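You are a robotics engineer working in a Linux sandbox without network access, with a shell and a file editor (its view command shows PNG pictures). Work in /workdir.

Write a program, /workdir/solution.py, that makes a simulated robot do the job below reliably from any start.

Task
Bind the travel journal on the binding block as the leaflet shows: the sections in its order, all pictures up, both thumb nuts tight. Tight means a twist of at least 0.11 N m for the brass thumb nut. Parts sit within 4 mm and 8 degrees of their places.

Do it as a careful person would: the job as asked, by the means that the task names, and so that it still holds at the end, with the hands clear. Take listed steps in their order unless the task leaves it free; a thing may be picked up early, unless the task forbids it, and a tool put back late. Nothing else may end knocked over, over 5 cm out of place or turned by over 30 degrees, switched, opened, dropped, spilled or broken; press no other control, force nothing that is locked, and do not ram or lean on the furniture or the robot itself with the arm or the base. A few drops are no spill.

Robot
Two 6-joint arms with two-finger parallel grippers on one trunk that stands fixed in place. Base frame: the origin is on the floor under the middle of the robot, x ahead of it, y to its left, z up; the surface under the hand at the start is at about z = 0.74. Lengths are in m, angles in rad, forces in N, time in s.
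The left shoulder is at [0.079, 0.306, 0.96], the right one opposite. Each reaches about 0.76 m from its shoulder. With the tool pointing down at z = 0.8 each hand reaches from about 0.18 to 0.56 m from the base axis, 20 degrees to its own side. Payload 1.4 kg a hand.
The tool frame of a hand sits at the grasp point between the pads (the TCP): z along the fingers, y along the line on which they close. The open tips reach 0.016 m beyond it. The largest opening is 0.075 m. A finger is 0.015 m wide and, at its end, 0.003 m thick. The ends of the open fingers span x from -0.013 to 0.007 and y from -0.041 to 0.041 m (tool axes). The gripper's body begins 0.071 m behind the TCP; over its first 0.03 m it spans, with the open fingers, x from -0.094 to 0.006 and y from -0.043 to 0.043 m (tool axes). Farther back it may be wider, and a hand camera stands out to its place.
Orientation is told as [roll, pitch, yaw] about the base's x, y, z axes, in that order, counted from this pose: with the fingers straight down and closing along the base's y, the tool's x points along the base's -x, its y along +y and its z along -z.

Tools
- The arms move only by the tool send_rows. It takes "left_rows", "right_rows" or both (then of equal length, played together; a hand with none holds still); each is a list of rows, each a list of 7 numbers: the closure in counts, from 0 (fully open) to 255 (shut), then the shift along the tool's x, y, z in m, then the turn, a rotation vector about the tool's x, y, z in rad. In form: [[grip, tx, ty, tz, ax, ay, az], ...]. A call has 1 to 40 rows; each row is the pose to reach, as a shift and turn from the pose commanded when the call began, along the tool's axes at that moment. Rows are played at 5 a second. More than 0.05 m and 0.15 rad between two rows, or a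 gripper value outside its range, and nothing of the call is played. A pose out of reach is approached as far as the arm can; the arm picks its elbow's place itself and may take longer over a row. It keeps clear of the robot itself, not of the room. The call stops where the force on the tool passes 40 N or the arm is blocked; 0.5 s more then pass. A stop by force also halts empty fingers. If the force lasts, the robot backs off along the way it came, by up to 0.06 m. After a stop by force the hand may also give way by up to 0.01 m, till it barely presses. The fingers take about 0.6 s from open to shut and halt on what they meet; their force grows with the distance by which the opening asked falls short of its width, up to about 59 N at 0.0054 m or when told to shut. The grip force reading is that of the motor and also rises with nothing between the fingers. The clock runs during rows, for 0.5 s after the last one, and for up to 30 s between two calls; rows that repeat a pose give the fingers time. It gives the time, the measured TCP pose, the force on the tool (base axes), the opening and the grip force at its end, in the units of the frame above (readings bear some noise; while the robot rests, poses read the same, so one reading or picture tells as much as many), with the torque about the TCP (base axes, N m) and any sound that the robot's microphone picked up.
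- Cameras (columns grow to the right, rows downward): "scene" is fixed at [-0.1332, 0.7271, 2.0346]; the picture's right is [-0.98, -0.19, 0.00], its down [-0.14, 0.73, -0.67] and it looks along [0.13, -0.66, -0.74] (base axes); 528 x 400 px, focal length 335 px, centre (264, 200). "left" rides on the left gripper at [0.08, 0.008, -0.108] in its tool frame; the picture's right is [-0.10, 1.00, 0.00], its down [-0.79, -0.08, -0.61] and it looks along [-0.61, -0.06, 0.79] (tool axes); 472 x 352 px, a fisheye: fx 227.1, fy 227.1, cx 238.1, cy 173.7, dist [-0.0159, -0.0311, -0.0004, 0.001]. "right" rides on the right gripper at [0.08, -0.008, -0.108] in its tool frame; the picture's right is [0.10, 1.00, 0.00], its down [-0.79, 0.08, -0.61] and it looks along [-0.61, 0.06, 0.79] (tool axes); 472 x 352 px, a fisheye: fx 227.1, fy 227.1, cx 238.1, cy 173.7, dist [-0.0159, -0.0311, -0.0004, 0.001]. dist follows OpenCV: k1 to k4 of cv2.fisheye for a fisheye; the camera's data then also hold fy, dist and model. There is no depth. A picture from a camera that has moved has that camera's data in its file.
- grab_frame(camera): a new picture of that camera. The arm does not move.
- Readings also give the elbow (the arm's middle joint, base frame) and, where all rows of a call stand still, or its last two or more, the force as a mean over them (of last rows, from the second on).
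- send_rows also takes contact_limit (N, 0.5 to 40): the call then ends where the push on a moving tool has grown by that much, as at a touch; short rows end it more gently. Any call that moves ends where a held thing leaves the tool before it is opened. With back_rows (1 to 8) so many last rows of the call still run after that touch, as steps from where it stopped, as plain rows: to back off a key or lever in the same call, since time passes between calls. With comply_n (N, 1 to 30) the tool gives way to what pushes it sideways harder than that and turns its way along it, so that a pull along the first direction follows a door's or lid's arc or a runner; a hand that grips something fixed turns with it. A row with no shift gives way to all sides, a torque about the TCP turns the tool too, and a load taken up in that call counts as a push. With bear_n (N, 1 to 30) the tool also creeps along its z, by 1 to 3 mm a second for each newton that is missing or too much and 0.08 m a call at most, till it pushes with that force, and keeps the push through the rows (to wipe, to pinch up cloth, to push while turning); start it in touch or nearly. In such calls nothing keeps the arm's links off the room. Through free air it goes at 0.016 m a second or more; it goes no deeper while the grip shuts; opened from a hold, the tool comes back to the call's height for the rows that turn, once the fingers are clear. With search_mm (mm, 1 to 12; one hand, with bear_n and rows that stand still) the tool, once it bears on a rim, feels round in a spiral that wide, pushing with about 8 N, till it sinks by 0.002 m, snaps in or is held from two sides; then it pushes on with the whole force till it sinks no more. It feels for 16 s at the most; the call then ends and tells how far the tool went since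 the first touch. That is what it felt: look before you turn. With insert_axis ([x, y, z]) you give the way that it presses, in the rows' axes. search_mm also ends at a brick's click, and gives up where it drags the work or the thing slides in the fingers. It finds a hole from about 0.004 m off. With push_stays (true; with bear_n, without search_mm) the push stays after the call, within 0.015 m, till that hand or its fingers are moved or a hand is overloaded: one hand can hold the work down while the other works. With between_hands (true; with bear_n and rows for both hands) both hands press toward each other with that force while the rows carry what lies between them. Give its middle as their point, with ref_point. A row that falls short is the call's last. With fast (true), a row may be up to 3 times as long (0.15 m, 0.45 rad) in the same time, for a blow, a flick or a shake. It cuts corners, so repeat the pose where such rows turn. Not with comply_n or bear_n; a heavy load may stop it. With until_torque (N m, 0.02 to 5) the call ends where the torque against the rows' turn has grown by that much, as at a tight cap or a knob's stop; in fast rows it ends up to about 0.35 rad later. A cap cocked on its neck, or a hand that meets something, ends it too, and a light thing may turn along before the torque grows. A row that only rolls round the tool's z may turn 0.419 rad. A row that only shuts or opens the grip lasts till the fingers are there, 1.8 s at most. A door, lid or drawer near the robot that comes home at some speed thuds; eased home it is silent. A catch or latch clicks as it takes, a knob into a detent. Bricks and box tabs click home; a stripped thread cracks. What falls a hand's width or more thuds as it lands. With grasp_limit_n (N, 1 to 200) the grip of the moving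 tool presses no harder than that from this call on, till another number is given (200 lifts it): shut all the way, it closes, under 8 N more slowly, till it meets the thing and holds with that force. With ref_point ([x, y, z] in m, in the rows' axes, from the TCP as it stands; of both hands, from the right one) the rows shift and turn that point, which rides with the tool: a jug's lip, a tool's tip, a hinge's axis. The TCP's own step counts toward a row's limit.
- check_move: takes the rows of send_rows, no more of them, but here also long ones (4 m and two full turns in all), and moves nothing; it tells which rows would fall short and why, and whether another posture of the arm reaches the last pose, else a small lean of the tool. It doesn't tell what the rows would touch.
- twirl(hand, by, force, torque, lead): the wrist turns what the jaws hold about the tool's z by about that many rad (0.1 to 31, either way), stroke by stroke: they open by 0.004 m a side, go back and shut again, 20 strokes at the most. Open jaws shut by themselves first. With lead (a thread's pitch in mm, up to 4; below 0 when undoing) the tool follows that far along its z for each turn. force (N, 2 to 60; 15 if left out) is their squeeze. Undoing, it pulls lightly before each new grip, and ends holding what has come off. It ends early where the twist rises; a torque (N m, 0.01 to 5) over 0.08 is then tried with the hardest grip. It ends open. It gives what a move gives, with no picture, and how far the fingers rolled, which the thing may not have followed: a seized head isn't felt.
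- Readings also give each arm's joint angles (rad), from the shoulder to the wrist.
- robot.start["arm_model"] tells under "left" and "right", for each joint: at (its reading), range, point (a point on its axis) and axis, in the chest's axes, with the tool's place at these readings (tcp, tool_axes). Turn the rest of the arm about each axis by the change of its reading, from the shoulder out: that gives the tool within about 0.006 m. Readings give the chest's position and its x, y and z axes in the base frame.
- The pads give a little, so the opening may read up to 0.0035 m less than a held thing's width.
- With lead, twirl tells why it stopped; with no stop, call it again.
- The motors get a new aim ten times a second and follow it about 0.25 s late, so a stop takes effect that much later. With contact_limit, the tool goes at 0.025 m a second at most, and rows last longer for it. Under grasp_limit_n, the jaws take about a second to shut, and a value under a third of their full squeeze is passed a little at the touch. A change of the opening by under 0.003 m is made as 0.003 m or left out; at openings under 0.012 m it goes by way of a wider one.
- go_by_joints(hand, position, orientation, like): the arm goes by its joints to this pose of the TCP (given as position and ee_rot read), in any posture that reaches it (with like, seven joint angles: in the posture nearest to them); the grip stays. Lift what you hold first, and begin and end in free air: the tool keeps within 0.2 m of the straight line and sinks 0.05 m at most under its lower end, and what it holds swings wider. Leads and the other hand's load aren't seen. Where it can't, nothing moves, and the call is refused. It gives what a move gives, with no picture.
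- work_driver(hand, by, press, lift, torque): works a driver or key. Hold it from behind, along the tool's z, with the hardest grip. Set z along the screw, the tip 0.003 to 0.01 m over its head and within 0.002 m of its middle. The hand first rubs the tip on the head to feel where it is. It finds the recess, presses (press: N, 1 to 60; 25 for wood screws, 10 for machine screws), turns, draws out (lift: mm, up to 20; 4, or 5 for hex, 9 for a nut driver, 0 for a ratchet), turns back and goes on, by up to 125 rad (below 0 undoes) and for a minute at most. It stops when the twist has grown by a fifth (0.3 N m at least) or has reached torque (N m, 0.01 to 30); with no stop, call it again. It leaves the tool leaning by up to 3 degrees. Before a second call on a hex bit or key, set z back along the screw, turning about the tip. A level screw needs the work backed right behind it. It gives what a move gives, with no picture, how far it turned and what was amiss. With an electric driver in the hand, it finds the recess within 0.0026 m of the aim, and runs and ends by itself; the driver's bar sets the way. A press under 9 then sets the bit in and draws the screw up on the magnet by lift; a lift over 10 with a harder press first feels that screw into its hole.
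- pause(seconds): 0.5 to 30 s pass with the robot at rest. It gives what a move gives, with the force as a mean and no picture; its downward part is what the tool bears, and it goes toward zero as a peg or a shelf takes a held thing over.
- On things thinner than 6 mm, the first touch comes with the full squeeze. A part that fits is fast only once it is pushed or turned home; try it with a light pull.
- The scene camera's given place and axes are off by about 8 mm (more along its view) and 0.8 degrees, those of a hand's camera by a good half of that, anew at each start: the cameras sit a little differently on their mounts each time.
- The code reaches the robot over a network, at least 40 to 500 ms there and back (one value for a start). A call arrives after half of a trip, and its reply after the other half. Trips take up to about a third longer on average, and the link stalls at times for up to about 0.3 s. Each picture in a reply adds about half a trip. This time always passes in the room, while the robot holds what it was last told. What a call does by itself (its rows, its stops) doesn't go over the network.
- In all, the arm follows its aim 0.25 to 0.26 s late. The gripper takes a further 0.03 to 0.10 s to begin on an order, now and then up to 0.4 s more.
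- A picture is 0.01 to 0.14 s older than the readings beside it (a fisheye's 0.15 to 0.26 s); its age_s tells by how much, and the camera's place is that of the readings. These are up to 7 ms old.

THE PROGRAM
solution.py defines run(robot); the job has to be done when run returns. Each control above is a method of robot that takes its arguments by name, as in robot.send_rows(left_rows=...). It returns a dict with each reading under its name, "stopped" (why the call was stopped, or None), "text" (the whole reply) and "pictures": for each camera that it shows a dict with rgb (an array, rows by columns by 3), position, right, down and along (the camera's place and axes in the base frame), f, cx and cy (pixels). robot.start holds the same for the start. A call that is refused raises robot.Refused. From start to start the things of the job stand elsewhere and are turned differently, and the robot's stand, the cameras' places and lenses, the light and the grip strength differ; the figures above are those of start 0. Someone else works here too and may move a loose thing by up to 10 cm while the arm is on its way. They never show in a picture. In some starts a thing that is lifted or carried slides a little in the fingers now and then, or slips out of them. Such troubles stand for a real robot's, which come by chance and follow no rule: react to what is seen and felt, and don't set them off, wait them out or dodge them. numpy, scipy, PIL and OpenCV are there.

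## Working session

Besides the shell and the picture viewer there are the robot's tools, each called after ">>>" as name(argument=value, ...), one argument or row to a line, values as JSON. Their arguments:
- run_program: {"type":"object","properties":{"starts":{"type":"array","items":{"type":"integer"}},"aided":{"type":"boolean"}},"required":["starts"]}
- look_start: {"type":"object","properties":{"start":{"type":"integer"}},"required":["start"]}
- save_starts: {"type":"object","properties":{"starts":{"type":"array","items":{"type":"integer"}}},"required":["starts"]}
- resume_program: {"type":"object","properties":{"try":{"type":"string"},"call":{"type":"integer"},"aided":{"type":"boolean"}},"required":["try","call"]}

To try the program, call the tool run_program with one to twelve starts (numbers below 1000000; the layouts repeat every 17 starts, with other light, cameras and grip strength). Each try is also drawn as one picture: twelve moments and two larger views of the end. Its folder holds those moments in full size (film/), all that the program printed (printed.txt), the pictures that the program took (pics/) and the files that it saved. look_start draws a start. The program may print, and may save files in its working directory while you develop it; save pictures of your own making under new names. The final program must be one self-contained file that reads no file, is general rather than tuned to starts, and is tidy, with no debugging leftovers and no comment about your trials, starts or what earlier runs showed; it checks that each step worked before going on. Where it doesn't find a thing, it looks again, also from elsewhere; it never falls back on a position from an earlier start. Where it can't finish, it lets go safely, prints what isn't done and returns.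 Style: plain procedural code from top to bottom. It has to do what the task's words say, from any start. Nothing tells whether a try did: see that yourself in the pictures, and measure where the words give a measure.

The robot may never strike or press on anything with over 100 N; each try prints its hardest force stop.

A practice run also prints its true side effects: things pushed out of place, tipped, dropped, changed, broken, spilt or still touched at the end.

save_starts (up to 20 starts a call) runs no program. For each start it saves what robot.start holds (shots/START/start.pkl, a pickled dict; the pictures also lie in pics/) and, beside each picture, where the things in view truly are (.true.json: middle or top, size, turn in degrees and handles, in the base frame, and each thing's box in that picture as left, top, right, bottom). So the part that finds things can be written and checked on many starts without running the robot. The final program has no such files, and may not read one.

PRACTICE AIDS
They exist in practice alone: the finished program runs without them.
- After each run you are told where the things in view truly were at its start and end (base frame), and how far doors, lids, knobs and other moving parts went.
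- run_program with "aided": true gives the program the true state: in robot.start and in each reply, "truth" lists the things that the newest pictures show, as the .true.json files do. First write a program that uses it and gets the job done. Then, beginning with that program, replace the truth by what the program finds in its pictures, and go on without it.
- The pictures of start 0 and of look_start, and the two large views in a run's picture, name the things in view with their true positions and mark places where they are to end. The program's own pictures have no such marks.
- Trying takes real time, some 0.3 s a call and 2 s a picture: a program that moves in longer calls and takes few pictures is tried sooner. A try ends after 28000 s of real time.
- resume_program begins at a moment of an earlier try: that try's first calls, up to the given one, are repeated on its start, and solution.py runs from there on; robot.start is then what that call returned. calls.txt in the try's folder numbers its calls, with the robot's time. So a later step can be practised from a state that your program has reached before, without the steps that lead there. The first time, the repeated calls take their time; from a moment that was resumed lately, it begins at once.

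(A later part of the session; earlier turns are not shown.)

>>> run_program(
  starts=[14,16,2,4],
  aided=true,
)

```text
start 14: the program ran to its end; ended at 1873 s after 722 calls; force stops 0; side effects: none; picture: runs/029_start14/film.png
truly, at the start (base frame, m): binding block middle [0.407, 0.027, 0.755], turned -74.0 degrees; brass post bar middle [0.385, -0.405, 0.77], turned 15.0 degrees; black back cover middle [0.279, 0.053, 0.756], turned -89.0 degrees; purple journal section middle [0.361, -0.195, 0.756], turned -90.0 degrees; yellow journal section middle [0.27, 0.273, 0.756], turned -80.0 degrees; teal journal section middle [0.53, 0.318, 0.756], turned -80.0 degrees; red journal section middle [0.449, -0.195, 0.756], turned -90.0 degrees; green journal section middle [0.357, 0.288, 0.756], turned -80.0 degrees; pink journal section middle [0.537, -0.195, 0.756], turned -90.0 degrees; blue journal section middle [0.444, 0.303, 0.756], turned -80.0 degrees; orange journal section middle [0.273, -0.195, 0.756], turned -90.0 degrees; brown front cover middle [0.55, 0.023, 0.756], turned -90.0 degrees; leather washer middle [0.382, -0.322, 0.758], turned 91.0 degrees; leather washer middle [0.432, -0.322, 0.758], turned 91.0 degrees; brass thumb nut middle [0.491, -0.404, 0.746], turned 81.0 degrees; brass thumb nut middle [0.21, -0.135, 0.746], turned -151.0 degrees
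truly, at the end (base frame, m): binding block middle [0.407, 0.027, 0.755], turned -74.0 degrees; brass post bar middle [0.388, 0.097, 0.796], turned -75.0 degrees; black back cover middle [0.407, 0.028, 0.772], turned -75.0 degrees; purple journal section middle [0.407, 0.027, 0.775], turned -74.0 degrees; yellow journal section middle [0.407, 0.026, 0.779], turned -74.0 degrees; teal journal section middle [0.407, 0.027, 0.783], turned -74.0 degrees; red journal section middle [0.407, 0.027, 0.787], turned -74.0 degrees; green journal section middle [0.408, 0.027, 0.791], turned -74.0 degrees; pink journal section middle [0.407, 0.027, 0.795], turned -74.0 degrees; blue journal section middle [0.407, 0.026, 0.799], turned -75.0 degrees; orange journal section middle [0.407, 0.027, 0.803], turned -74.0 degrees; brown front cover middle [0.407, 0.027, 0.807], turned -75.0 degrees; leather washer middle [0.404, 0.102, 0.811], turned 117.0 degrees; leather washer middle [0.37, 0.093, 0.811], turned 102.0 degrees; brass thumb nut middle [0.37, 0.093, 0.82], turned 52.0 degrees; brass thumb nut middle [0.405, 0.102, 0.82], turned 130.0 degrees
truly, parts that move: white card box left front ear turns from 90 (shut) to 0 (open) degrees: -0 at the start, -0 to -0 on the way, -0 at the end
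The journal is bound.
calls 722 t 1873 pictures 159 mishaps 1

start 16: the program ran to its end; ended at 667 s after 254 calls; force stops 0; side effects: none; picture: runs/029_start16/film.png
truly, at the start (base frame, m): binding block middle [0.407, 0.175, 0.755], turned -101.0 degrees; brass post bar middle [0.617, -0.264, 0.77], turned 134.0 degrees; black back cover middle [0.257, 0.216, 0.756], turned -90.0 degrees; purple journal section middle [0.36, -0.044, 0.756], turned -94.0 degrees; yellow journal section middle [0.293, 0.458, 0.756], turned -99.0 degrees; teal journal section middle [0.554, 0.417, 0.756], turned -99.0 degrees; red journal section middle [0.447, -0.05, 0.756], turned -94.0 degrees; green journal section middle [0.38, 0.444, 0.756], turned -99.0 degrees; pink journal section middle [0.535, -0.057, 0.756], turned -94.0 degrees; blue journal section middle [0.467, 0.431, 0.756], turned -99.0 degrees; orange journal section middle [0.272, -0.037, 0.756], turned -94.0 degrees; brown front cover middle [0.548, 0.215, 0.756], turned -96.0 degrees; leather washer middle [0.385, -0.188, 0.758], turned 90.0 degrees; leather washer middle [0.435, -0.188, 0.758], turned 90.0 degrees; brass thumb nut middle [0.258, -0.226, 0.746], turned -117.0 degrees; brass thumb nut middle [0.217, 0.076, 0.746], turned -103.0 degrees
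truly, at the end (base frame, m): binding block middle [0.407, 0.175, 0.755], turned -101.0 degrees; brass post bar middle [0.421, 0.246, 0.796], turned 79.0 degrees; black back cover middle [0.257, 0.216, 0.756], turned -90.0 degrees; purple journal section middle [0.36, -0.044, 0.756], turned -94.0 degrees; yellow journal section middle [0.293, 0.458, 0.756], turned -99.0 degrees; teal journal section middle [0.554, 0.417, 0.756], turned -99.0 degrees; red journal section middle [0.447, -0.05, 0.756], turned -94.0 degrees; green journal section middle [0.38, 0.444, 0.756], turned -99.0 degrees; pink journal section middle [0.535, -0.057, 0.756], turned -94.0 degrees; blue journal section middle [0.467, 0.431, 0.756], turned -99.0 degrees; orange journal section middle [0.272, -0.037, 0.756], turned -94.0 degrees; brown front cover middle [0.548, 0.215, 0.756], turned -96.0 degrees; leather washer middle [0.385, -0.188, 0.758], turned 90.0 degrees; leather washer middle [0.435, -0.188, 0.758], turned 90.0 degrees; brass thumb nut middle [0.258, -0.226, 0.746], turned -117.0 degrees; brass thumb nut middle [0.217, 0.076, 0.746], turned -103.0 degrees
truly, parts that move: white card box left side turns from 90 (shut) to 0 (open) degrees: 0 at the start, 0 to 0 on the way, 0 at the end; white card box left back ear turns from 90 (shut) to 0 (open) degrees: 0 at the start, 0 to 0 on the way, 0 at the end; white card box left front ear turns from 90 (shut) to 0 (open) degrees: -0 at the start, -0 to -0 on the way, -0 at the end; white card box left lid wing turns from 90 (shut) to 0 (open) degrees: 0 at the start, 0 to 0 on the way, 0 at the end; white card box lid flap turns from 90 (shut) to 0 (open) degrees: 0 at the start, 0 to 0 on the way, 0 at the end; white card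 box lid turns from 90 (shut) to 0 (open) degrees: -0 at the start, -0 to -0 on the way, -0 at the end
Stopped, as there is no way to take the back. Not done: the back cover laid on; the purple section laid on; the yellow section laid on; the teal section laid on; the red section laid on; the green section laid on; the pink section laid on; the blue section laid on; the orange section laid on; the front cover laid on; the first washer on; the second washer on; the first nut on; the second nut on; the stack evened up; the first nut tight; the second nut tight; the first nut tight; the stack evened up again.
calls 254 t 667 pictures 55 mishaps 7

start 2: the program ran to its end; ended at 1863 s after 709 calls; force stops 0; side effects: none; picture: runs/029_start2/film.png
truly, at the start (base frame, m): binding block middle [0.507, 0.015, 0.755], turned -97.0 degrees; brass post bar middle [0.347, -0.328, 0.77], turned -156.0 degrees; black back cover middle [0.361, 0.006, 0.756], turned -77.0 degrees; purple journal section middle [0.461, -0.195, 0.756], turned -90.0 degrees; yellow journal section middle [0.394, 0.313, 0.756], turned -107.0 degrees; teal journal section middle [0.646, 0.234, 0.756], turned -107.0 degrees; red journal section middle [0.549, -0.195, 0.756], turned -90.0 degrees; green journal section middle [0.478, 0.286, 0.756], turned -107.0 degrees; pink journal section middle [0.637, -0.195, 0.756], turned -90.0 degrees; blue journal section middle [0.562, 0.26, 0.756], turned -107.0 degrees; orange journal section middle [0.373, -0.195, 0.756], turned -90.0 degrees; brown front cover middle [0.634, 0.033, 0.756], turned -78.0 degrees; leather washer middle [0.518, -0.328, 0.758], turned 91.0 degrees; leather washer middle [0.568, -0.328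, 0.758], turned 91.0 degrees; brass thumb nut middle [0.708, -0.383, 0.746], turned -103.0 degrees; brass thumb nut middle [0.402, -0.423, 0.746], turned 36.0 degrees
truly, at the end (base frame, m): binding block middle [0.507, 0.015, 0.755], turned -97.0 degrees; brass post bar middle [0.526, 0.075, 0.804], turned 114.0 degrees; black back cover middle [0.544, 0.01, 0.768], turned -68.0 degrees; purple journal section middle [0.546, 0.01, 0.771], turned -68.0 degrees; yellow journal section middle [0.547, 0.01, 0.775], turned -68.0 degrees; teal journal section middle [0.554, 0.012, 0.777], turned -63.0 degrees; red journal section middle [0.556, 0.012, 0.78], turned -63.0 degrees; green journal section middle [0.558, 0.012, 0.784], turned -63.0 degrees; pink journal section middle [0.559, 0.011, 0.787], turned -63.0 degrees; blue journal section middle [0.561, 0.012, 0.791], turned -63.0 degrees; orange journal section middle [0.563, 0.011, 0.794], turned -63.0 degrees; brown front cover middle [0.564, 0.011, 0.798], turned -63.0 degrees; leather washer middle [0.518, 0.065, 0.824], turned 79.0 degrees; brass thumb nut middle [0.523, 0.064, 0.838], turned 69.0 degrees; brass thumb nut middle [0.553, 0.081, 0.826], turned -51.0 degrees; red paint tube middle [0.425, -0.499, 0.75], turned -82.0 degrees
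truly, parts that move: white card box left front ear turns from 90 (shut) to 0 (open) degrees: -0 at the start, -0 to -0 on the way, -0 at the end
Stopped, as the first nut is not to be seen on its post. Not done: the first nut tight; the second nut tight; the first nut tight; the stack evened up again.
calls 709 t 1863 pictures 190 mishaps 8

start 4: the program ran to its end; ended at 156 s after 63 calls; force stops 0; side effects: none; picture: runs/029_start4/film.png
truly, at the start (base frame, m): binding block middle [0.451, 0.174, 0.755], turned -86.0 degrees; brass post bar middle [0.719, -0.143, 0.746], turned 43.0 degrees; black back cover middle [0.318, 0.199, 0.756], turned -102.0 degrees; purple journal section middle [0.407, -0.038, 0.756], turned -88.0 degrees; yellow journal section middle [0.353, 0.434, 0.756], turned -102.0 degrees; teal journal section middle [0.611, 0.379, 0.756], turned -102.0 degrees; red journal section middle [0.495, -0.034, 0.756], turned -88.0 degrees; green journal section middle [0.439, 0.415, 0.756], turned -102.0 degrees; pink journal section middle [0.582, -0.031, 0.756], turned -88.0 degrees; blue journal section middle [0.525, 0.397, 0.756], turned -102.0 degrees; orange journal section middle [0.319, -0.041, 0.756], turned -88.0 degrees; brown front cover middle [0.617, 0.183, 0.756], turned -77.0 degrees; brass thumb nut middle [0.284, -0.19, 0.746], turned 90.0 degrees; brass thumb nut middle [0.257, 0.005, 0.746], turned 159.0 degrees; white card box left front ear middle [0.364, -0.481, 0.741], turned to -0.0 degrees (shut 90.0, open 0.0); red paint tube middle [0.375, -0.348, 0.75], turned -82.0 degrees
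truly, at the end (base frame, m): binding block middle [0.451, 0.174, 0.755], turned -86.0 degrees; brass post bar middle [0.719, -0.143, 0.746], turned 43.0 degrees; black back cover middle [0.318, 0.199, 0.756], turned -102.0 degrees; purple journal section middle [0.407, -0.038, 0.756], turned -88.0 degrees; yellow journal section middle [0.353, 0.434, 0.756], turned -102.0 degrees; teal journal section middle [0.611, 0.379, 0.756], turned -102.0 degrees; red journal section middle [0.495, -0.034, 0.756], turned -88.0 degrees; green journal section middle [0.439, 0.415, 0.756], turned -102.0 degrees; pink journal section middle [0.582, -0.031, 0.756], turned -88.0 degrees; blue journal section middle [0.525, 0.397, 0.756], turned -102.0 degrees; orange journal section middle [0.319, -0.041, 0.756], turned -88.0 degrees; brown front cover middle [0.617, 0.183, 0.756], turned -77.0 degrees; leather washer middle [0.549, -0.214, 0.758], turned 99.0 degrees; leather washer middle [0.598, -0.206, 0.758], turned 99.0 degrees; brass thumb nut middle [0.284, -0.19, 0.746], turned 90.0 degrees; brass thumb nut middle [0.257, 0.005, 0.746], turned 159.0 degrees
truly, parts that move: white card box left front ear turns from 90 (shut) to 0 (open) degrees: -0 at the start, -0 to -0 on the way, -0 at the end; white card box left side turns from 90 (shut) to 0 (open) degrees: 0 at the start, 0 to 0 on the way, 0 at the end
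Stopped, as there is no way to take the bar. Not done: the post bar in its pocket; the back cover laid on; the purple section laid on; the yellow section laid on; the teal section laid on; the red section laid on; the green section laid on; the pink section laid on; the blue section laid on; the orange section laid on; the front cover laid on; the first washer on; the second washer on; the first nut on; the second nut on; the stack evened up; the first nut tight; the second nut tight; the first nut tight; the stack evened up again.
calls 63 t 156 pictures 22 mishaps 6
```

```bash
cd /workdir; for s in 14 16 2 4; do echo "== $s"; grep "!!\|STOPPED" runs/029_start$s/trace.txt | cut -c1-200; done; cat harness.py
```

```text
== 14
 676   1760  !! tighten: the second nut does not get tight
== 16
 200    524  !! set_bar: the bar does not go into its pocket
 240    637    !! inspect_plate: there is no room to look
 242    641  !! lay_plate: there is no way to take the back
 244    645  !! lay_plate: there is no way to take the back
 246    649  !! lay_plate: there is no way to take the back
 248    652  !! lay_plate: there is no way to take the back
 250    656  !! lay_plate: there is no way to take the back
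== 2
 131    358  !! look_at_block: the block is not where it was
 151    419  !! look_at_block: the block is not where it was
 675   1781  !! grip_nut: the fingers missed the first nut
 681   1795  !! tighten: the first nut is not to be seen on its post
 687   1809  !! tighten: the first nut is not to be seen on its post
 693   1824  !! tighten: the first nut is not to be seen on its post
 699   1838  !! tighten: the first nut is not to be seen on its post
 705   1852  !! tighten: the first nut is not to be seen on its post
== 4
  49    127   !! stand_bar_on_block: there is no way to take the bar
  51    131   !! stand_bar_on_block: there is no way to take the bar
  53    135   !! stand_bar_on_block: there is no way to take the bar
  55    138   !! stand_bar_on_block: there is no way to take the bar
  57    142   !! stand_bar_on_block: there is no way to take the bar
  59    146   !! stand_bar_on_block: there is no way to take the bar

# ================================================================ development harness (not part of the final program)
import pickle, sys, time, traceback, os
np.set_printoptions(linewidth=220, suppress=True, precision=2)
RESUME = None
STOP_AFTER = None
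TR = Record(file=None, depth=0, robot=None)


class Spy:
    def __init__(s, robot, n=0):
        s.r = robot; s.start = robot.start; s.Refused = robot.Refused; s.n = n; s.t = robot.start.get('time', 0)
        s.truth = robot.start.get('truth'); s.log = []; s.views = []; s.tag = ''; s.last = robot.start

    def __getattr__(s, n):
        f = getattr(s.r, n)

        def g(**k):
            s.n += 1
            try:
                r = f(**k)
            except s.Refused as e:
                say(f'[REFUSED {n}: {e}]'); raise
            s.t = r.get('time', s.t); s.truth = r.get('truth', s.truth)
            if 'left_position' in r: s.last = r
            s.log.append((s.n, n, k, {a: b for a, b in r.items() if a not in ('pictures', 'truth')}))
            if r.get('stopped'): say(f'[STOPPED {n}: {r["stopped"]}]')
            for line in r.get('text', '').splitlines():
                if 'sound' in line.lower() or 'heard' in line.lower(): say('[SOUND ' + line + ']')
            return r
        return g


def say(text):
    TR.file.write(f'{TR.robot.n:4d} {TR.robot.t:6.0f} ' + ' ' * TR.depth + text + '\n'); TR.file.flush()


def brief(x):
    if x is None or isinstance(x, (bool, np.bool_, str, int)): return str(x)
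    if isinstance(x, (float, np.floating)): return f'{x:.4g}'
    if isinstance(x, np.ndarray) and x.shape == (4, 4):
        return '<%.1f %.1f %.1f y%.1f l%.1f>' % (*(x[:3, 3] * 1e3), np.degrees(yaw_of(x)), np.degrees(np.arccos(np.clip(abs(x[2, 2]), 0, 1))))
    if isinstance(x, np.ndarray): return str(np.round(x * 1e3, 1)) if x.size < 7 else '.'
    if isinstance(x, Record):
        d = vars(x)
        if 'robot' in d: return ''
        if 'hand' in d and 'image' not in d: return x.hand[0].upper()
        if 'grasp' in d and 'goal' in d:
            g = x.grasp; R = g.T[:3, :3]
            return f"{x.arm.hand[0].upper()} c{x.cost:.1f} p{brief(g.point)} t{np.degrees(g.tilt):.0f} r{np.degrees(np.arcsin(R[2,1])):.0f} y{np.degrees(np.arctan2(-R[0,1],R[1,1])):.0f}" + (' via' + brief(x.goal.T) if x.goal.floor else '')
        if 'support' in d: return f"fit s{x.support:.2f} v{x.seen:.2f} m{d.get('merit', 0):.2f} {brief(x.T)}"
        if 'low' in d and 'tilt' in d: return f"{x.arm.hand[0].upper()} t{np.degrees(x.tilt):.0f} {x.low:.2f}..{x.high:.2f}"
        if 'first' in d: return f"{x.arm.hand[0].upper()} {brief(x.first)} {brief(x.last)}"
        if 'short' in d: return f"c{brief(x.contact)} d{brief(x.direction)} l{x.length:.3f} short{x.short:.3f}"
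        return ''
    if isinstance(x, (tuple, list)): return '(' + ','.join(brief(y) for y in x) + ')' if len(x) < 5 else '.'
    return ''


def traced(name, nest, args=True, when=None):
    f = globals()[name]

    def g(*a, **k):
        caller = sys._getframe(1).f_code.co_name
        if when and caller not in when: return f(*a, **k)
        head = name + ' ' + (' '.join(filter(None, (brief(x) for x in a))) if args else '')
        if nest: say(head); TR.depth += 1
        t0 = time.process_time()
        try:
            r = f(*a, **k)
        except RuntimeError as e:
            if not getattr(e, 'said', 0): say(f'!! {name}: {e}'); e.said = 1
            raise
        finally:
            TR.depth -= nest
        dt = time.process_time() - t0
        if not nest: say(head + ' -> ' + brief(r) + (f' ({dt:.0f}s cpu)' if dt > 3 else ''))
        elif r is not None: say(' ' + name + ' -> ' + brief(r))
        return r
    globals()[name] = g


for _n in 'survey feel_nut set_bar stand_bar_on_block lay_plate put_washer put_nut square_stack tighten pick put_down slide inspect_small inspect_plate find_block free_hands bar_is_seated plate_is_down clear_away'.split():
    if _n in globals(): traced(_n, 1, _n != 'put_down')
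for _n in 'see see_held too_high rub_in feel_floor plan_slide plan_hook plan_strokes grip_nut likely_places'.split():
    if _n in globals(): traced(_n, 0, _n in ('see', 'plan_slide', 'likely_places'))
traced('plan_move', 0, False); traced('settle', 0, False); traced('swing', 0, False); traced("look_at_block", 0, False)
traced('fit_outline', 0, False, ("look_at_block", "plate_is_down", 'grip_nut', 'see', 'inspect_plate'))
traced('fit_small', 0, False, ('see', 'bar_is_seated', 'thread_ring', 'tighten', 'inspect_small'))
_set_grip = set_grip


def set_grip(job, arm, gap, *a, **k):
    _set_grip(job, arm, gap, *a, **k)
    if gap == 0: say(f'shut -> {arm.opening * 1e3:.1f}')


_look = look


def look(job, arm):
    v = _look(job, arm); r = job.robot
    r.views.append(dict(n=r.n, tag=sys._getframe(1).f_code.co_name + ':' + r.tag, hand=arm.hand, q=v.q, T=v.T.copy(),
                        rgb=np.round(v.image * GREY).astype(np.uint8), opening=arm.opening, mount=arm.mount, lens=arm.lens, truth=r.truth,
                        held=None if arm.held is None else (arm.held.name, arm.held.T.copy()), things={k: t.T.copy() for k, t in job.things.items()}))
    return v


def checkpoint(job, name):
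    r = job.robot; job.robot = None
    pickle.dump((r.n, job), open(f'ck_{name}.pkl', 'wb')); job.robot = r
    say(f'## checkpoint {name}')


_persist = persist
STEP = Record(k=0)


def persist(job, step, *arguments):
    TR.job = job
    job.robot.tag = arguments[0] if arguments else ''
    if RESUME and STEP.k <= RESUME[1]:
        if STEP.k == RESUME[1]:
            n, old = pickle.load(open(f'/workdir/runs/{RESUME[0]}/ck_{RESUME[1]}.pkl', 'rb'))
            old.robot = job.robot; old.robot.n = n; vars(job).update(vars(old))
        elif STEP.k == 0:
            job.order = pickle.load(open(f'/workdir/runs/{RESUME[0]}/ck_0.pkl', 'rb'))[1].order
        STEP.k += 1
        return
    if STOP_AFTER is not None and STEP.k > STOP_AFTER: return
    _persist(job, step, *arguments)
    checkpoint(job, STEP.k); STEP.k += 1


_run = run


def run(robot):
    TR.file = open('trace.txt', 'w'); TR.robot = Spy(robot); STEP.k = 0; TR.depth = 0
    try:
        _run(TR.robot)
    except Exception:
        say(traceback.format_exc()); print(traceback.format_exc()[-600:])
    finally:
        pickle.dump(dict(views=TR.robot.views, log=TR.robot.log), open('dev.pkl', 'wb')); checkpoint(TR.job, 'end')
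        text = open('trace.txt').read()
        print(f'calls {TR.robot.n} t {TR.robot.t:.0f} pictures {len(TR.robot.views)} mishaps {text.count("!!")}')
```

```bash
cd /workdir && cat src/55_grasps.py src/60_handling.py
```

```text
# ---------------------------------------------------------------- choosing a grasp

PAD_POINT = np.array([-0.001, 0, 0.0105])
GRIP_FORCE = {"plate": 25, "bar": 25, "washer": 15, "nut": 15}


def grasp(point, yaw, tilt, roll, width, cost=0.0, lowest=None, spare=0.013):
    """A tool pose in an upright frame with the pads' ends round a point; the higher fingertip may be set to a height."""
    R = hand_turn(yaw, tilt, roll)
    T = pose(point - R @ PAD_POINT, R)
    if lowest is not None:
        tips = [apply(T, [(0.005, y, TIP_DEPTH), (-0.0058, y, TIP_DEPTH)])[:, 2].min() for y in (width / 2, -width / 2)]
        T = shifted(T, UP * (lowest - max(tips)))
    return Record(T=T, point=np.array(point, float), width=width, gap=min(width + spare, FULL_OPENING), cost=cost, tilt=tilt)


def plate_grasps(name):
    """Grasps across the plate's width, by its long edges; the shallow ones are for a plate on a flat top."""
    grasps = []
    for yaw in (0, np.pi):
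        for u in (-0.073, -0.033, -0.018, 0, 0.018, 0.033, 0.073):
            for tilt in np.radians((-33, -24, -12, 0, 12, 24, 33, 39)):
                cost = abs(u + 0.015) * 8 + 0.6 * abs(tilt) + (0.7 if yaw else 0) + (abs(u) > 0.05)
                grasps.append(grasp((u, 0, 0), yaw, tilt, 0, 2 * PLATE_HALF[1], cost + 3 + 3 * abs(tilt), 0.0005 - thickness(name)))
                for roll in np.radians((0, -3, 3, -6, 6, -9, 9, -12, 12)):
                    lowest = -thickness(name) - 0.002 - 0.002 * abs(np.sin(tilt)) + 0.01 * abs(roll)
                    grasps.append(grasp((u, 0, 0), yaw, tilt, roll, 2 * PLATE_HALF[1], cost + 9 * abs(roll), lowest))
    return grasps


def bar_grasps():
    """Grasps across both posts of the standing bar, or by one of them."""
    tilts = np.radians(np.arange(-32, 57, 8))
    both = [grasp((0, 0, 0.04), yaw, tilt, roll, 2 * (POST_Y + POST_RADIUS), abs(tilt - 0.15) + 9 * abs(roll), spare=0.018)
            for yaw in (0, np.pi) for tilt in tilts for roll in (0, -0.08, 0.08)]
    return both + [grasp((0, y, 0.04), yaw, tilt, 0, 2 * POST_RADIUS, 2 + abs(tilt), spare=0.016)
                   for y in (POST_Y, -POST_Y) for yaw in np.arange(12) * np.pi / 6 for tilt in tilts]


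def ring_grasps(radius, lowest):
    """Grasps across a standing nut or washer."""
    return [grasp((0, 0, 0), yaw, tilt, roll, 2 * radius, 1.5 * abs(tilt) + 9 * abs(roll), lowest)
            for yaw in np.arange(24) * np.pi / 12 for tilt in np.radians((-20, -10, 0, 10, 20, 30, 37, 43, 48))
            for roll in ((0, -0.15, 0.15) if tilt > 0.6 else (0,))]


def lying_grasps(name, T):
    """Grasps along the level y axis of a bar or nut that lies on its side; round one post or a nut, they may roll far."""
    floor = TABLE_Z + T[2, 3] - table_height(T, kind_of(name))
    rolls = np.radians((0, -10, 10, -20, 20, -30, 30))
    holds = [((0, 0, 0), 2 * NUT_RADIUS, 0, rolls[:5])]
    if name == "bar":
        holds = [((0, 0, z), 2 * (POST_Y + POST_RADIUS), cost, (0, -0.07, 0.07)) for z, cost in ((0.028, 0), (0.016, 0.3))]
        holds += [((0, y, z), 2 * POST_RADIUS, 2, rolls) for y in (POST_Y, -POST_Y) for z in (0.018, 0.03)]
    grasps = []
    for point, width, cost, rolls in holds:
        for side, tilt, roll in product((np.pi / 2, -np.pi / 2), np.radians(np.arange(-35, 51, 5)), rolls):
            g = grasp(apply(T, point), np.arctan2(T[1, 1], T[0, 1]) + side, tilt, roll, width, cost + 4 * abs(roll), spare=0.011)
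            g.T = inverse(T) @ shifted(g.T, UP * (floor + 0.0008 - apply(g.T, hand_points(g.gap)[:2 * len(FINGER_HULL)])[:, 2].min()))
            g.point = np.array(point, float)
            if apply(inverse(g.T), point)[2] < TIP_DEPTH - 0.002:
                grasps.append(g)
    return grasps


def is_lying(T):
    return abs(T[2, 2]) < 0.7


def grasps_for(name, T):
    kind = kind_of(name)
    if kind == "plate":
        return plate_grasps(name)
    if is_lying(T):
        return lying_grasps(name, T)
    if kind == "washer":
        on_peg = abs(T[2, 3] - PEG_Z - WASHER_HEIGHT / 2) < 0.001
        return ring_grasps(WASHER_RADIUS, -0.006 if on_peg else 0.0003 - WASHER_HEIGHT / 2)
    return bar_grasps() if kind == "bar" else ring_grasps(NUT_RADIUS, -0.0045)


def strain(arm, poses, rise, gap=FULL_OPENING):
    """What it costs the arm to be at these poses and a little above them; infinite where it cannot."""
    joints, room = room_at(arm, np.array([shifted(poses, UP * z) for z in (0, rise)]), gap)
    room, bend = room.min(0), joints[..., 2].min(0) - JOINT_LOW[2]
    across = np.maximum(-SIDE[arm.hand] * joints[0, ..., 0] - 0.85, 0)
    return np.where(room < 0, np.inf, 0.6 * np.exp(-np.abs(bend) / 0.25) + 0.5 * np.exp(-np.abs(room) / 0.1) + 12 * across)


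def doubts(job, name, T, grasps):
    """What speaks against each grasp: that it failed before, or that the hand comes low over unknown things."""
    poses = T @ np.array([g.T for g in grasps])
    costs = np.zeros(len(grasps))
    for failed in job.failed_grasps:
        near = np.linalg.norm(poses[:, :3, 3] - failed[:3, 3], axis=1) < 0.012
        costs += 1.5 * near * (np.abs(poses[:, :3, 1] @ failed[:3, 1]) > 0.85) * (poses[:, :3, 2] @ failed[:3, 2] > 0.97)
    if name not in PAINTS and T[2, 3] < table_height(T, kind_of(name)) + 0.003:
        points = apply(poses, hand_points(grasps[0].gap))
        local, corners = apply(inverse(T), points), corners_of(name)
        own = ((local > corners.min(0) - 0.003) & (local < corners.max(0) + 0.003)).all(-1)
        costs += np.minimum(0.1 * ((points[..., 2] < TABLE_Z + 0.021) & ~own & ~is_bare(job, points)).sum(1), 1.5)
    return costs


def arrival_costs(arm, grasps, goals, rise):
    """What it costs the arm to be at each goal with each grasp."""
    poses = np.array([goal.T for goal in goals]) @ np.array([[g.T] for g in grasps])
    slants = np.array([[max(abs(g.tilt) - 0.3, 0)] for g in grasps]) * [goal.slant_cost for goal in goals]
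    return strain(arm, poses, rise) + slants + [goal.cost for goal in goals]


def plan_move(job, name, T, grasps, goals, rise, arms=None):
    """The cheapest arm, grasp and goal that take a thing from pose T (None if it is held) to one of the goals, or None."""
    if not goals or not grasps:
        return None
    arms = arms or list(job.arms.values())
    holds = np.array([g.T for g in grasps])
    own_costs = np.array([g.cost for g in grasps]) + (0 if T is None else doubts(job, name, T, grasps))
    costs = np.full((len(arms), len(grasps), len(goals)), np.inf)
    for k, arm in enumerate(arms):
        first = own_costs + (0 if T is None else strain(arm, T @ holds, 0.015))
        able = np.flatnonzero(np.isfinite(first))
        if len(able):
            costs[k, able] = first[able, None] + arrival_costs(arm, [grasps[i] for i in able], goals, rise)
    boxes, fitting, tests = obstacles(job, [name]), {}, 0
    first_boxes = obstacles(job) if name == "bar" else boxes
    for index in np.argsort(costs, axis=None)[:np.isfinite(costs).sum()]:
        k, i, j = np.unravel_index(index, costs.shape)
        if i not in fitting:
            fitting[i] = T is None or hand_fits(first_boxes, T @ holds[i], grasps[i].gap)
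        tests += fitting[i]
        if fitting[i] and hand_fits(boxes, goals[j].T @ holds[i], grasps[i].gap):
            return Record(arm=arms[k], grasp=grasps[i], goal=goals[j], cost=costs[k, i, j])
        if tests > 3000:
            break
    return None


def goal_at(T, cost=0.0, slant_cost=0.0, floor=None):
    """A pose to bring a thing to; floor is the height of what it is put down on, if it is a stop on the way."""
    return Record(T=T, cost=cost, slant_cost=slant_cost, floor=floor)


def outline_points(name):
    return np.vstack([border(low[0], high[0], low[1], high[1], 0.008) + (0, 0, z)
                      for low, high in boxes_of(name) for z in np.linspace(low[2], high[2], 2 + int((high[2] - low[2]) / 0.01))])


def spare_places(job, name, T):
    """Goals where a thing can be put down to be taken anew; those between the arms come first."""
    boxes = obstacles(job, [name], rests=False)
    empty = [rest for rest in job.rests.values() if clearance(boxes, apply(rest, patch(-0.085, 0.085, -0.028, 0.028, 0.014) + 0.002 * UP)).min() > 0.005]
    if name in PAINTS:
        return [goal_at(rest @ flat_pose(0, 0, thickness(name) + 0.001, yaw), floor=REST_Z) for rest in empty for yaw in (0, np.pi)]
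    size = 0.05 if name == "bar" else 0.03
    room = cv2.distanceTransform(np.pad(job.bare > 0, 1).astype(np.uint8), cv2.DIST_L2, 5)[1:-1, 1:-1] * TABLE_CELL
    points = TABLE_POINTS[::4, ::4][(room > size)[::4, ::4]]
    points = list(points[clearance(obstacles(job, [name]), points) > size]) + [rest[:3, 3] + (TRAY_Z - REST_Z) * UP for rest in empty]
    chosen = []
    for point in sorted(points, key=lambda p: np.hypot(p[0] - 0.35, p[1]))[:600]:
        if point[0] > 0.24 and all(np.linalg.norm(point - other) > 0.05 for other in chosen):
            chosen.append(point)
    stances = [(np.eye(4), 0)]
    if is_lying(T):
        stances = [(pose(R=turn((0, lean + flip, 0))), 3 * abs(lean)) for lean in (0, -0.15, 0.15, -0.3, 0.3)
                   for flip in ((0,) if name == "bar" else (0, np.pi))] + [(pose(R=(LYING_BAR if name == "bar" else LYING_NUT)[:3, :3]), 4)]
    goals = []
    for point in chosen[:14]:
        for stance, cost in stances:
            height = 0.005 - apply(stance, corners_of(name))[:, 2].min()
            goals += [goal_at(flat_pose(*(point + UP * height), yaw) @ stance, cost + np.hypot(point[0] - 0.35, point[1]), floor=point[2])
                      for yaw in np.arange(18) * np.pi / 9]
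    return goals


def upright(T):
    """The pose that a thing takes when it is stood down from this one."""
    return levelled(T @ pose(R=turn((0, np.pi * (T[2, 2] < 0), 0))), T[2, 3])


def stops_for(job, name, stops, goals, rise):
    """The places to stop at, each with what it will cost to go on from there to one of the goals."""
    if not stops:
        return stops
    grasps = grasps_for(name, np.eye(4))
    holds, onward = np.array([g.T for g in grasps]), np.full(len(stops), 7.0)
    places, index = np.unique(np.round([upright(stop.T)[:2].ravel() for stop in stops], 2), axis=0, return_index=True, return_inverse=True)[1:]
    starts = np.array([upright(stops[k].T) for k in places])
    for arm in job.arms.values():
        ends = [g.cost for g in grasps] + arrival_costs(arm, grasps, goals, rise).min(1)
        best = np.argsort(ends)[:60]
        onward = np.minimum(onward, (ends[best] + strain(arm, starts[:, None] @ holds[best], 0.015)).min(1)[index.ravel()])
    for stop, cost in zip(stops, onward):
        stop.cost += 1.3 + (4 if is_lying(stop.T) else cost)
    return stops


# ---------------------------------------------------------------- sliding far things nearer

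FINGER_ROOM = 0.018


def borne(job, T):
    """Whether a plate's middle is well over the rails of the rests."""
    offsets = [v for u, v, _ in (apply(inverse(rest), T[:3, 3]) for rest in job.rests.values()) if abs(u) < 0.025 and abs(v) < 0.1]
    return bool(offsets) and min(offsets) < 0.02 and max(offsets) > -0.02


def pushed(T, contact, direction, length):
    """Where a plate gets to when a point of it is pushed along, as friction spread over it makes it turn."""
    for _ in range(int(round(length / 0.0025))):
        lever = T[:3, :3] @ contact
        spin = UP * np.cross(lever, 0.0025 * direction)[2] / (0.052 ** 2 + lever @ lever)
        T = nudged(T, np.r_[0.0025 * direction - np.cross(spin, lever), spin])
    return T


def free_way(job, name, contact, direction, length):
    """How far a thing can be pushed, and the loose plate that has to go ahead of it, if there is one."""
    T = job.things[name].T
    racked = name in PAINTS and borne(job, T)
    movable = [other for other, thing in job.things.items() if racked and other in PAINTS and other != name and thing.on_block is None
               and abs((thing.T[:3, 3] - T[:3, 3]) @ T[:3, 0]) < 0.03 and 0 < (thing.T[:3, 3] - T[:3, 3]) @ direction < 0.25]
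    boxes, corners = obstacles(job, [name] + movable, rests=not racked), corners_of(name)
    way = 0.0
    for step in np.arange(0.005, length + 0.005, 0.005):
        moved = pushed(T, contact, direction, step)
        ahead = apply(moved, outline_points(name)) + (0.014 if racked else 0.003) * direction
        new = clearance(Record(into=inverse(T)[None], low=corners.min(0) - 0.005, high=corners.max(0) + 0.005), ahead) > 0
        if clearance(boxes, ahead).min() < 0.001:
            break
        if not (borne(job, moved) if racked else is_bare(job, ahead[new]).sum() >= 0.95 * new.sum()):
            break
        way = step
    return way, min(movable, key=lambda other: distance(job.things[other].T, T), default=None)


def plan_slide(job, name):
    """The slide that brings a thing nearest to a handy distance from the robot, or None.

    A plate on a short rest cannot go far; one of its ends is swung round instead.
    """
    T = job.things[name].T
    middle = apply(T, corners_of(name).mean(0))
    arm = min(job.arms.values(), key=lambda arm: bearing(arm, middle)[1])

    def shortfall(point):
        return max(bearing(arm, point)[1] - (0.51 if name in PAINTS else 0.56), 0.243 - point[0])

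    angle = 0.0 if middle[0] < 0.243 else bearing(arm, middle)[0] + np.pi
    directions = [turn((0, 0, angle + off))[:, 0] for off in (0, 0.35, -0.35, 0.7, -0.7)]
    contact, length = np.zeros(3), min(shortfall(middle) / 0.9, 0.15)
    if name in PAINTS and borne(job, T):
        wanted = directions[0]
        directions = [unit(T[:3, 1] * (1, 1, 0)) * np.sign(T[:3, 1] @ wanted)]
        if not borne(job, shifted(T, min(length, 0.045) * directions[0])):
            contact, length = np.array([0.07 * np.sign(T[:3, 0] @ wanted), 0, 0]), min(length, 0.04)
    options = []
    for direction in directions if shortfall(middle) > 0.01 else ():
        way, _ = free_way(job, name, contact, direction, length)
        options.append(Record(contact=contact, direction=direction, length=way, short=shortfall(middle + way * direction)))
    return min((option for option in options if option.length > 0.008), key=lambda option: option.short, default=None)


def plan_hook(job, name, contact, direction, length):
    """The arm, and the poses between which its shut fingertips push a thing from behind."""
    T = job.things[name].T
    points = apply(T, outline_points(name))
    middle = apply(T, contact + (0, 0, 0.014 * (name == "bar")))
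    in_line = np.abs((points - middle) @ np.cross(direction, UP)) < 0.012
    behind = -((points[in_line] - middle) @ direction).min()
    bottom, top = points[in_line, 2].min(), points[in_line, 2].max()
    boxes, options = obstacles(job, [name]), []
    for lean, yaw, (depth, margin, cost) in product(np.radians(np.arange(0, 59, 3)), (np.pi / 2, -np.pi / 2),
                                                    ((1, 0.005, 0), (0.65, 0.001, 1))):
        R = turn(-lean * np.cross(direction, UP)) @ hand_turn(np.arctan2(-direction[1], -direction[0]) + yaw, 0)
        hull = hand_points(0) @ R.T
        height = top - depth * (top - max(bottom - 0.001, TABLE_Z + 0.002)) - hull[:, 2].min()
        front = (hull[hull[:, 2] + height < top + 0.001] @ direction).max()
        touch = np.r_[middle[:2], height] - (behind + front) * direction
        first, last = pose(touch - margin * direction, R), pose(touch + length * direction, R)
        options += [Record(arm=arm, first=first, last=last, cost=cost + 2 * lean + strain(arm, np.array([first, last]), 0.01, 0).sum())
                    for arm in job.arms.values()]
    for option in sorted(options, key=lambda option: option.cost):
        if np.isfinite(option.cost) and all(hand_fits(boxes, P, 0) for P in (option.first, option.last)):
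            return option
    return None


# ---------------------------------------------------------------- taking and putting down

# How far a held thing may have shifted and turned along the tool's axes.
LOOSENESS = {"plate": (0.003, 0.0005, 0.002, 0.02, 0.05, 0.01), "bar": (0.002, 0.0005, 0.002, 0.005, 0.005, 0.02),
             "washer": (0.002, 0.0005, 0.002, 0.008, 0.005, 0.008), "nut": (0.002, 0.0005, 0.002, 0.008, 0.005, 0.008)}
PLATE_SLIDES = list(product((0,), (0, 0.003), (0, -0.07, 0.07, -0.14, 0.14)))
SMALL_SLIDES = [(x, 0, 0) for x in (0, -0.002, 0.002, -0.004, 0.004, -0.006, 0.006)]


def grips(arm, width):
    return width - 0.0045 < arm.opening < width + 0.003


def hold_at(arm, T):
    """The tool pose that puts the held thing at T."""
    return T @ inverse(arm.held.T)


def lift(job, arm, height, speed=0.05):
    move(job, arm, within_reach(arm, shifted(tool_of(arm), UP * height)), speed=speed, rest=1)


def see_held(job, view):
    """Measures how the held thing sits in the fingers, where it may have slid or tipped. Returns how far it has.

    A small part looks the same when it is nearer and higher, so its height is kept as it was felt.
    """
    arm, held, tool = view.arm, view.arm.held, tool_at(view.arm, view.q)
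    if not grips(arm, held.grasp.width):
        raise RuntimeError("the %s has left the fingers" % held.name)
    small, fits = held.name not in PAINTS, []
    for x, z, pitch in SMALL_SLIDES if small else PLATE_SLIDES:
        guess = tool @ pose(PAD_POINT + (x, 0, z), turn((0, pitch, 0))) @ pose(-PAD_POINT) @ held.T
        lever = np.kron(np.eye(2), tool[:3, :3])
        lever[:3, 3:] = np.cross(tool[:3, :3].T, guess[:3, 3] - apply(tool, PAD_POINT)).T
        covariance = lever @ np.diag(LOOSENESS[kind_of(held.name)]) ** 2 @ lever.T
        if small:
            covariance -= np.outer(covariance[2], covariance[2]) / (covariance[2, 2] + 1e-9)
            fits.append(fit_outline(view, slid_to(view, guess, (tool @ held.T)[2, 3]), outline_of(held.name), covariance, (3, 2, 2)))
        else:
            fits.append(fit_flat(view, guess, outline_of(held.name), covariance, (6, 4, 3, 2)))
        if fits[0].support > 0.8:
            break
    fit = max(fits, key=lambda fit: worth(fit) * ((1.9 if small else 1.3) if fit is fits[0] else 1))
    if fit.support < (0.65 if small else 0.45) or fit.seen < 0.3:
        return 0.0
    before, held.T = held.T, inverse(tool) @ fit.T
    return np.linalg.norm(apply(held.T, corners_of(held.name)) - apply(before, corners_of(held.name)), axis=1).max()


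def feel_floor(job, name, plan, view, T):
    """Touches what a low part lies on with the open fingers, as its height is hard to see. Returns its pose by that."""
    arm, goal, tips = plan.arm, T @ plan.grasp.T, hand_points(plan.grasp.gap)
    floor = T[2, 3] - table_height(T, kind_of(name)) + TABLE_Z
    over = apply(goal, tips)[:, 2].min() - floor
    if not -0.001 < over < 0.004:
        return T
    move(job, arm, shifted(goal, UP * 0.008), within_reach(arm, shifted(goal, UP * (-over - 0.006))), speed=0.03)
    felt = slid_to(view, T, T[2, 3] + apply(tool_of(arm), tips)[:, 2].min() - floor)
    job.things[name].T = slid_to(view, T, resting(job, felt, kind_of(name))[2, 3])
    return job.things[name].T


def pick(job, name, plan):
    """Takes a thing; False if it was not as expected."""
    arm, g, thing = plan.arm, plan.grasp, job.things[name]
    arm.gap = g.gap
    above = thing.T @ g.T
    job.failed_grasps.append(above)
    above = shifted(above, UP * (apply(thing.T, corners_of(name))[:, 2].max() + 0.01 - apply(above, hand_points(g.gap))[:, 2].min()))
    travel(job, arm, within_reach(arm, above))
    view = look(job, arm)
    T = see(job, view, name)
    if T is None or (name == "back" and holes_first(view, T) is not T):
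        job.things[name].sure = False
        return False
    if name not in PAINTS:
        T = feel_floor(job, name, plan, view, T)
    goal = T @ g.T
    move(job, arm, shifted(goal, UP * 0.008), goal, speed=0.03)
    settle(job, arm, goal, within=(0.001, 0.0008, 0.015, 0.02), tries=3)
    before = tool_of(arm)
    blocked = before[2, 3] - goal[2, 3] > 0.003
    if not blocked:
        set_grip(job, arm, 0, GRIP_FORCE[kind_of(name)] * (1 + 7 * abs(g.point[0])), 7)
    if blocked or not grips(arm, g.width):
        job.things[name].sure = False
        set_grip(job, arm, g.gap, rows=4)
        lift(job, arm, 0.03)
        return False
    arm.held = Record(name=name, T=inverse(before) @ T, points=corners_of(name), grasp=g, origin=T)
    arm.held.T[1, 3] -= apply(arm.held.T, g.point)[1]
    del job.things[name], job.failed_grasps[-1]
    lift(job, arm, 0.02, speed=0.04)
    see_held(job, look(job, arm))
    return True


def let_go(job, arm, rise=0.03):
    held = arm.held
    job.things[held.name], arm.held = thing_at(tool_of(arm) @ held.T, sure=False), None
    set_grip(job, arm, held.grasp.gap, rows=4)
    lift(job, arm, rise)


def put_down(job, arm, goal):
    """Puts the held thing down at a stop on its way."""
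    name, origin = arm.held.name, arm.held.origin
    travel(job, arm, within_reach(arm, hold_at(arm, shifted(goal.T, UP * 0.015))))
    see_held(job, look(job, arm))
    T = hold_at(arm, goal.T)
    lowest = apply(goal.T, corners_of(name))[:, 2].min() if name in PAINTS else apply(T, load_points(arm))[:, 2].min()
    T = shifted(T, UP * (goal.floor + 0.0005 - lowest))
    move(job, arm, shifted(T, UP * 0.008), T, speed=0.03)
    let_go(job, arm)
    thing = job.things[name]
    if name in PAINTS:
        job.things[name] = thing_at(levelled(thing.T, goal.floor + thickness(name)), level=abs(goal.floor - REST_Z) < 1e-6)
    else:
        stance = thing.T if is_lying(thing.T) else upright(thing.T)
        height = goal.floor - TABLE_Z + table_height(stance, kind_of(name))
        job.things[name] = thing_at(shifted(stance, UP * (height - stance[2, 3])), goal.floor == BLOCK_Z, not is_lying(origin))


def slide(job, name, contact, direction, length):
    """Slides a thing with the shut fingertips, after the plates that lie in its way."""
    length, ahead = free_way(job, name, contact, direction, length)
    if ahead:
        find(job, ahead)
        gap = (job.things[ahead].T[:3, 3] - job.things[name].T[:3, 3]) @ direction - 2 * PLATE_HALF[1]
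        if gap - length < FINGER_ROOM:
            slide(job, ahead, contact, direction, length - gap + FINGER_ROOM + 0.004)
            gap = (job.things[ahead].T[:3, 3] - job.things[name].T[:3, 3]) @ direction - 2 * PLATE_HALF[1]
            length = min(length, gap - 0.8 * FINGER_ROOM)
    hook = plan_hook(job, name, contact, direction, length) if length > 0.003 else None
    if hook is None:
        return
    arm, thing = hook.arm, job.things[name]
    arm.gap = 0.0
    top = apply(thing.T, corners_of(name))[:, 2].max()
    rise = top + 0.008 - apply(hook.first, hand_points(0))[:, 2].min()
    travel(job, arm, within_reach(arm, shifted(hook.first, UP * rise)))
    move(job, arm, hook.first, speed=0.03)
    settle(job, arm, hook.first, within=(0.003, 0.001, 0.05, 0.05), tries=2)
    job.things[name] = thing_at(pushed(thing.T, contact, direction, length), sure=False)
    move(job, arm, hook.last, speed=0.03)
    move(job, arm, within_reach(arm, shifted(hook.last, UP * rise - 0.004 * direction)), rest=1)
    find(job, name)


def fetch(job, name, goals, rise):
    """Takes a thing in a grasp that suits one of the goals. It may be slid nearer or change hands on the way."""
    stops = 0
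    for _ in range(12):
        find(job, name)
        T = job.things[name].T
        grasps = grasps_for(name, T)
        direct = None if is_lying(T) else plan_move(job, name, T, grasps, goals, rise)
        plan = direct
        if direct is None or (direct.cost > 2 and stops < 2):
            relay = plan_move(job, name, T, grasps, stops_for(job, name, spare_places(job, name, T), goals, rise), 0.015)
            plan = relay if relay and (direct is None or relay.cost < direct.cost) else direct
        way = plan_slide(job, name) if plan is None or plan.grasp.cost > 1.3 else None
        if way and (plan is None or (way.short < 0.02 and name in PAINTS)):
            slide(job, name, way.contact, way.direction, way.length)
            if distance(job.things[name].T, T) > 0.005:
                continue
        if plan is None:
            raise RuntimeError("there is no way to take the %s" % name)
        if pick(job, name, plan):
            if plan is direct:
                return plan
            put_down(job, plan.arm, plan.goal)
            stops += 1
    raise RuntimeError("the %s could not be taken" % name)


def free_hands(job):
    """After a mishap: notes what was lost, puts down what is still held and lifts the hands."""
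    for arm in job.arms.values():
        take_readings(job, job.robot.pause(seconds=1.0))
        held = arm.held
        if held and not grips(arm, held.grasp.width):
            job.things[held.name] = thing_at(levelled(tool_of(arm) @ held.T, REST_Z), sure=False)
            arm.held = None
        elif held:
            lift(job, arm, max(TRAVEL_Z - apply(tool_of(arm), load_points(arm))[:, 2].min(), 0.001), speed=0.03)
            g = Record(**{**vars(held.grasp), "T": inverse(held.T)})
            plan = plan_move(job, held.name, None, [g], spare_places(job, held.name, tool_of(arm) @ held.T), 0.015, [arm])
            floor = apply(held.origin, corners_of(held.name))[:, 2].min()
            put_down(job, arm, plan.goal if plan else goal_at(held.origin, floor=floor))
        elif arm.opening < arm.gap - 0.002 or (arm.gap == 0 and arm.opening > 0.002):
            set_grip(job, arm, min(arm.opening + 0.012, FULL_OPENING), rows=4)


def persist(job, step, *arguments):
    """Tries a step till it has worked; after a few mishaps the last one is passed on."""
    mishap = None
    for _ in range(6):
        try:
            if mishap:
                free_hands(job)
            if "block" in job.things and not job.things["block"].sure:
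                find_block(job)
            return step(job, *arguments)
        except (RuntimeError, job.robot.Refused) as error:
            mishap = error
    raise RuntimeError(mishap)
```

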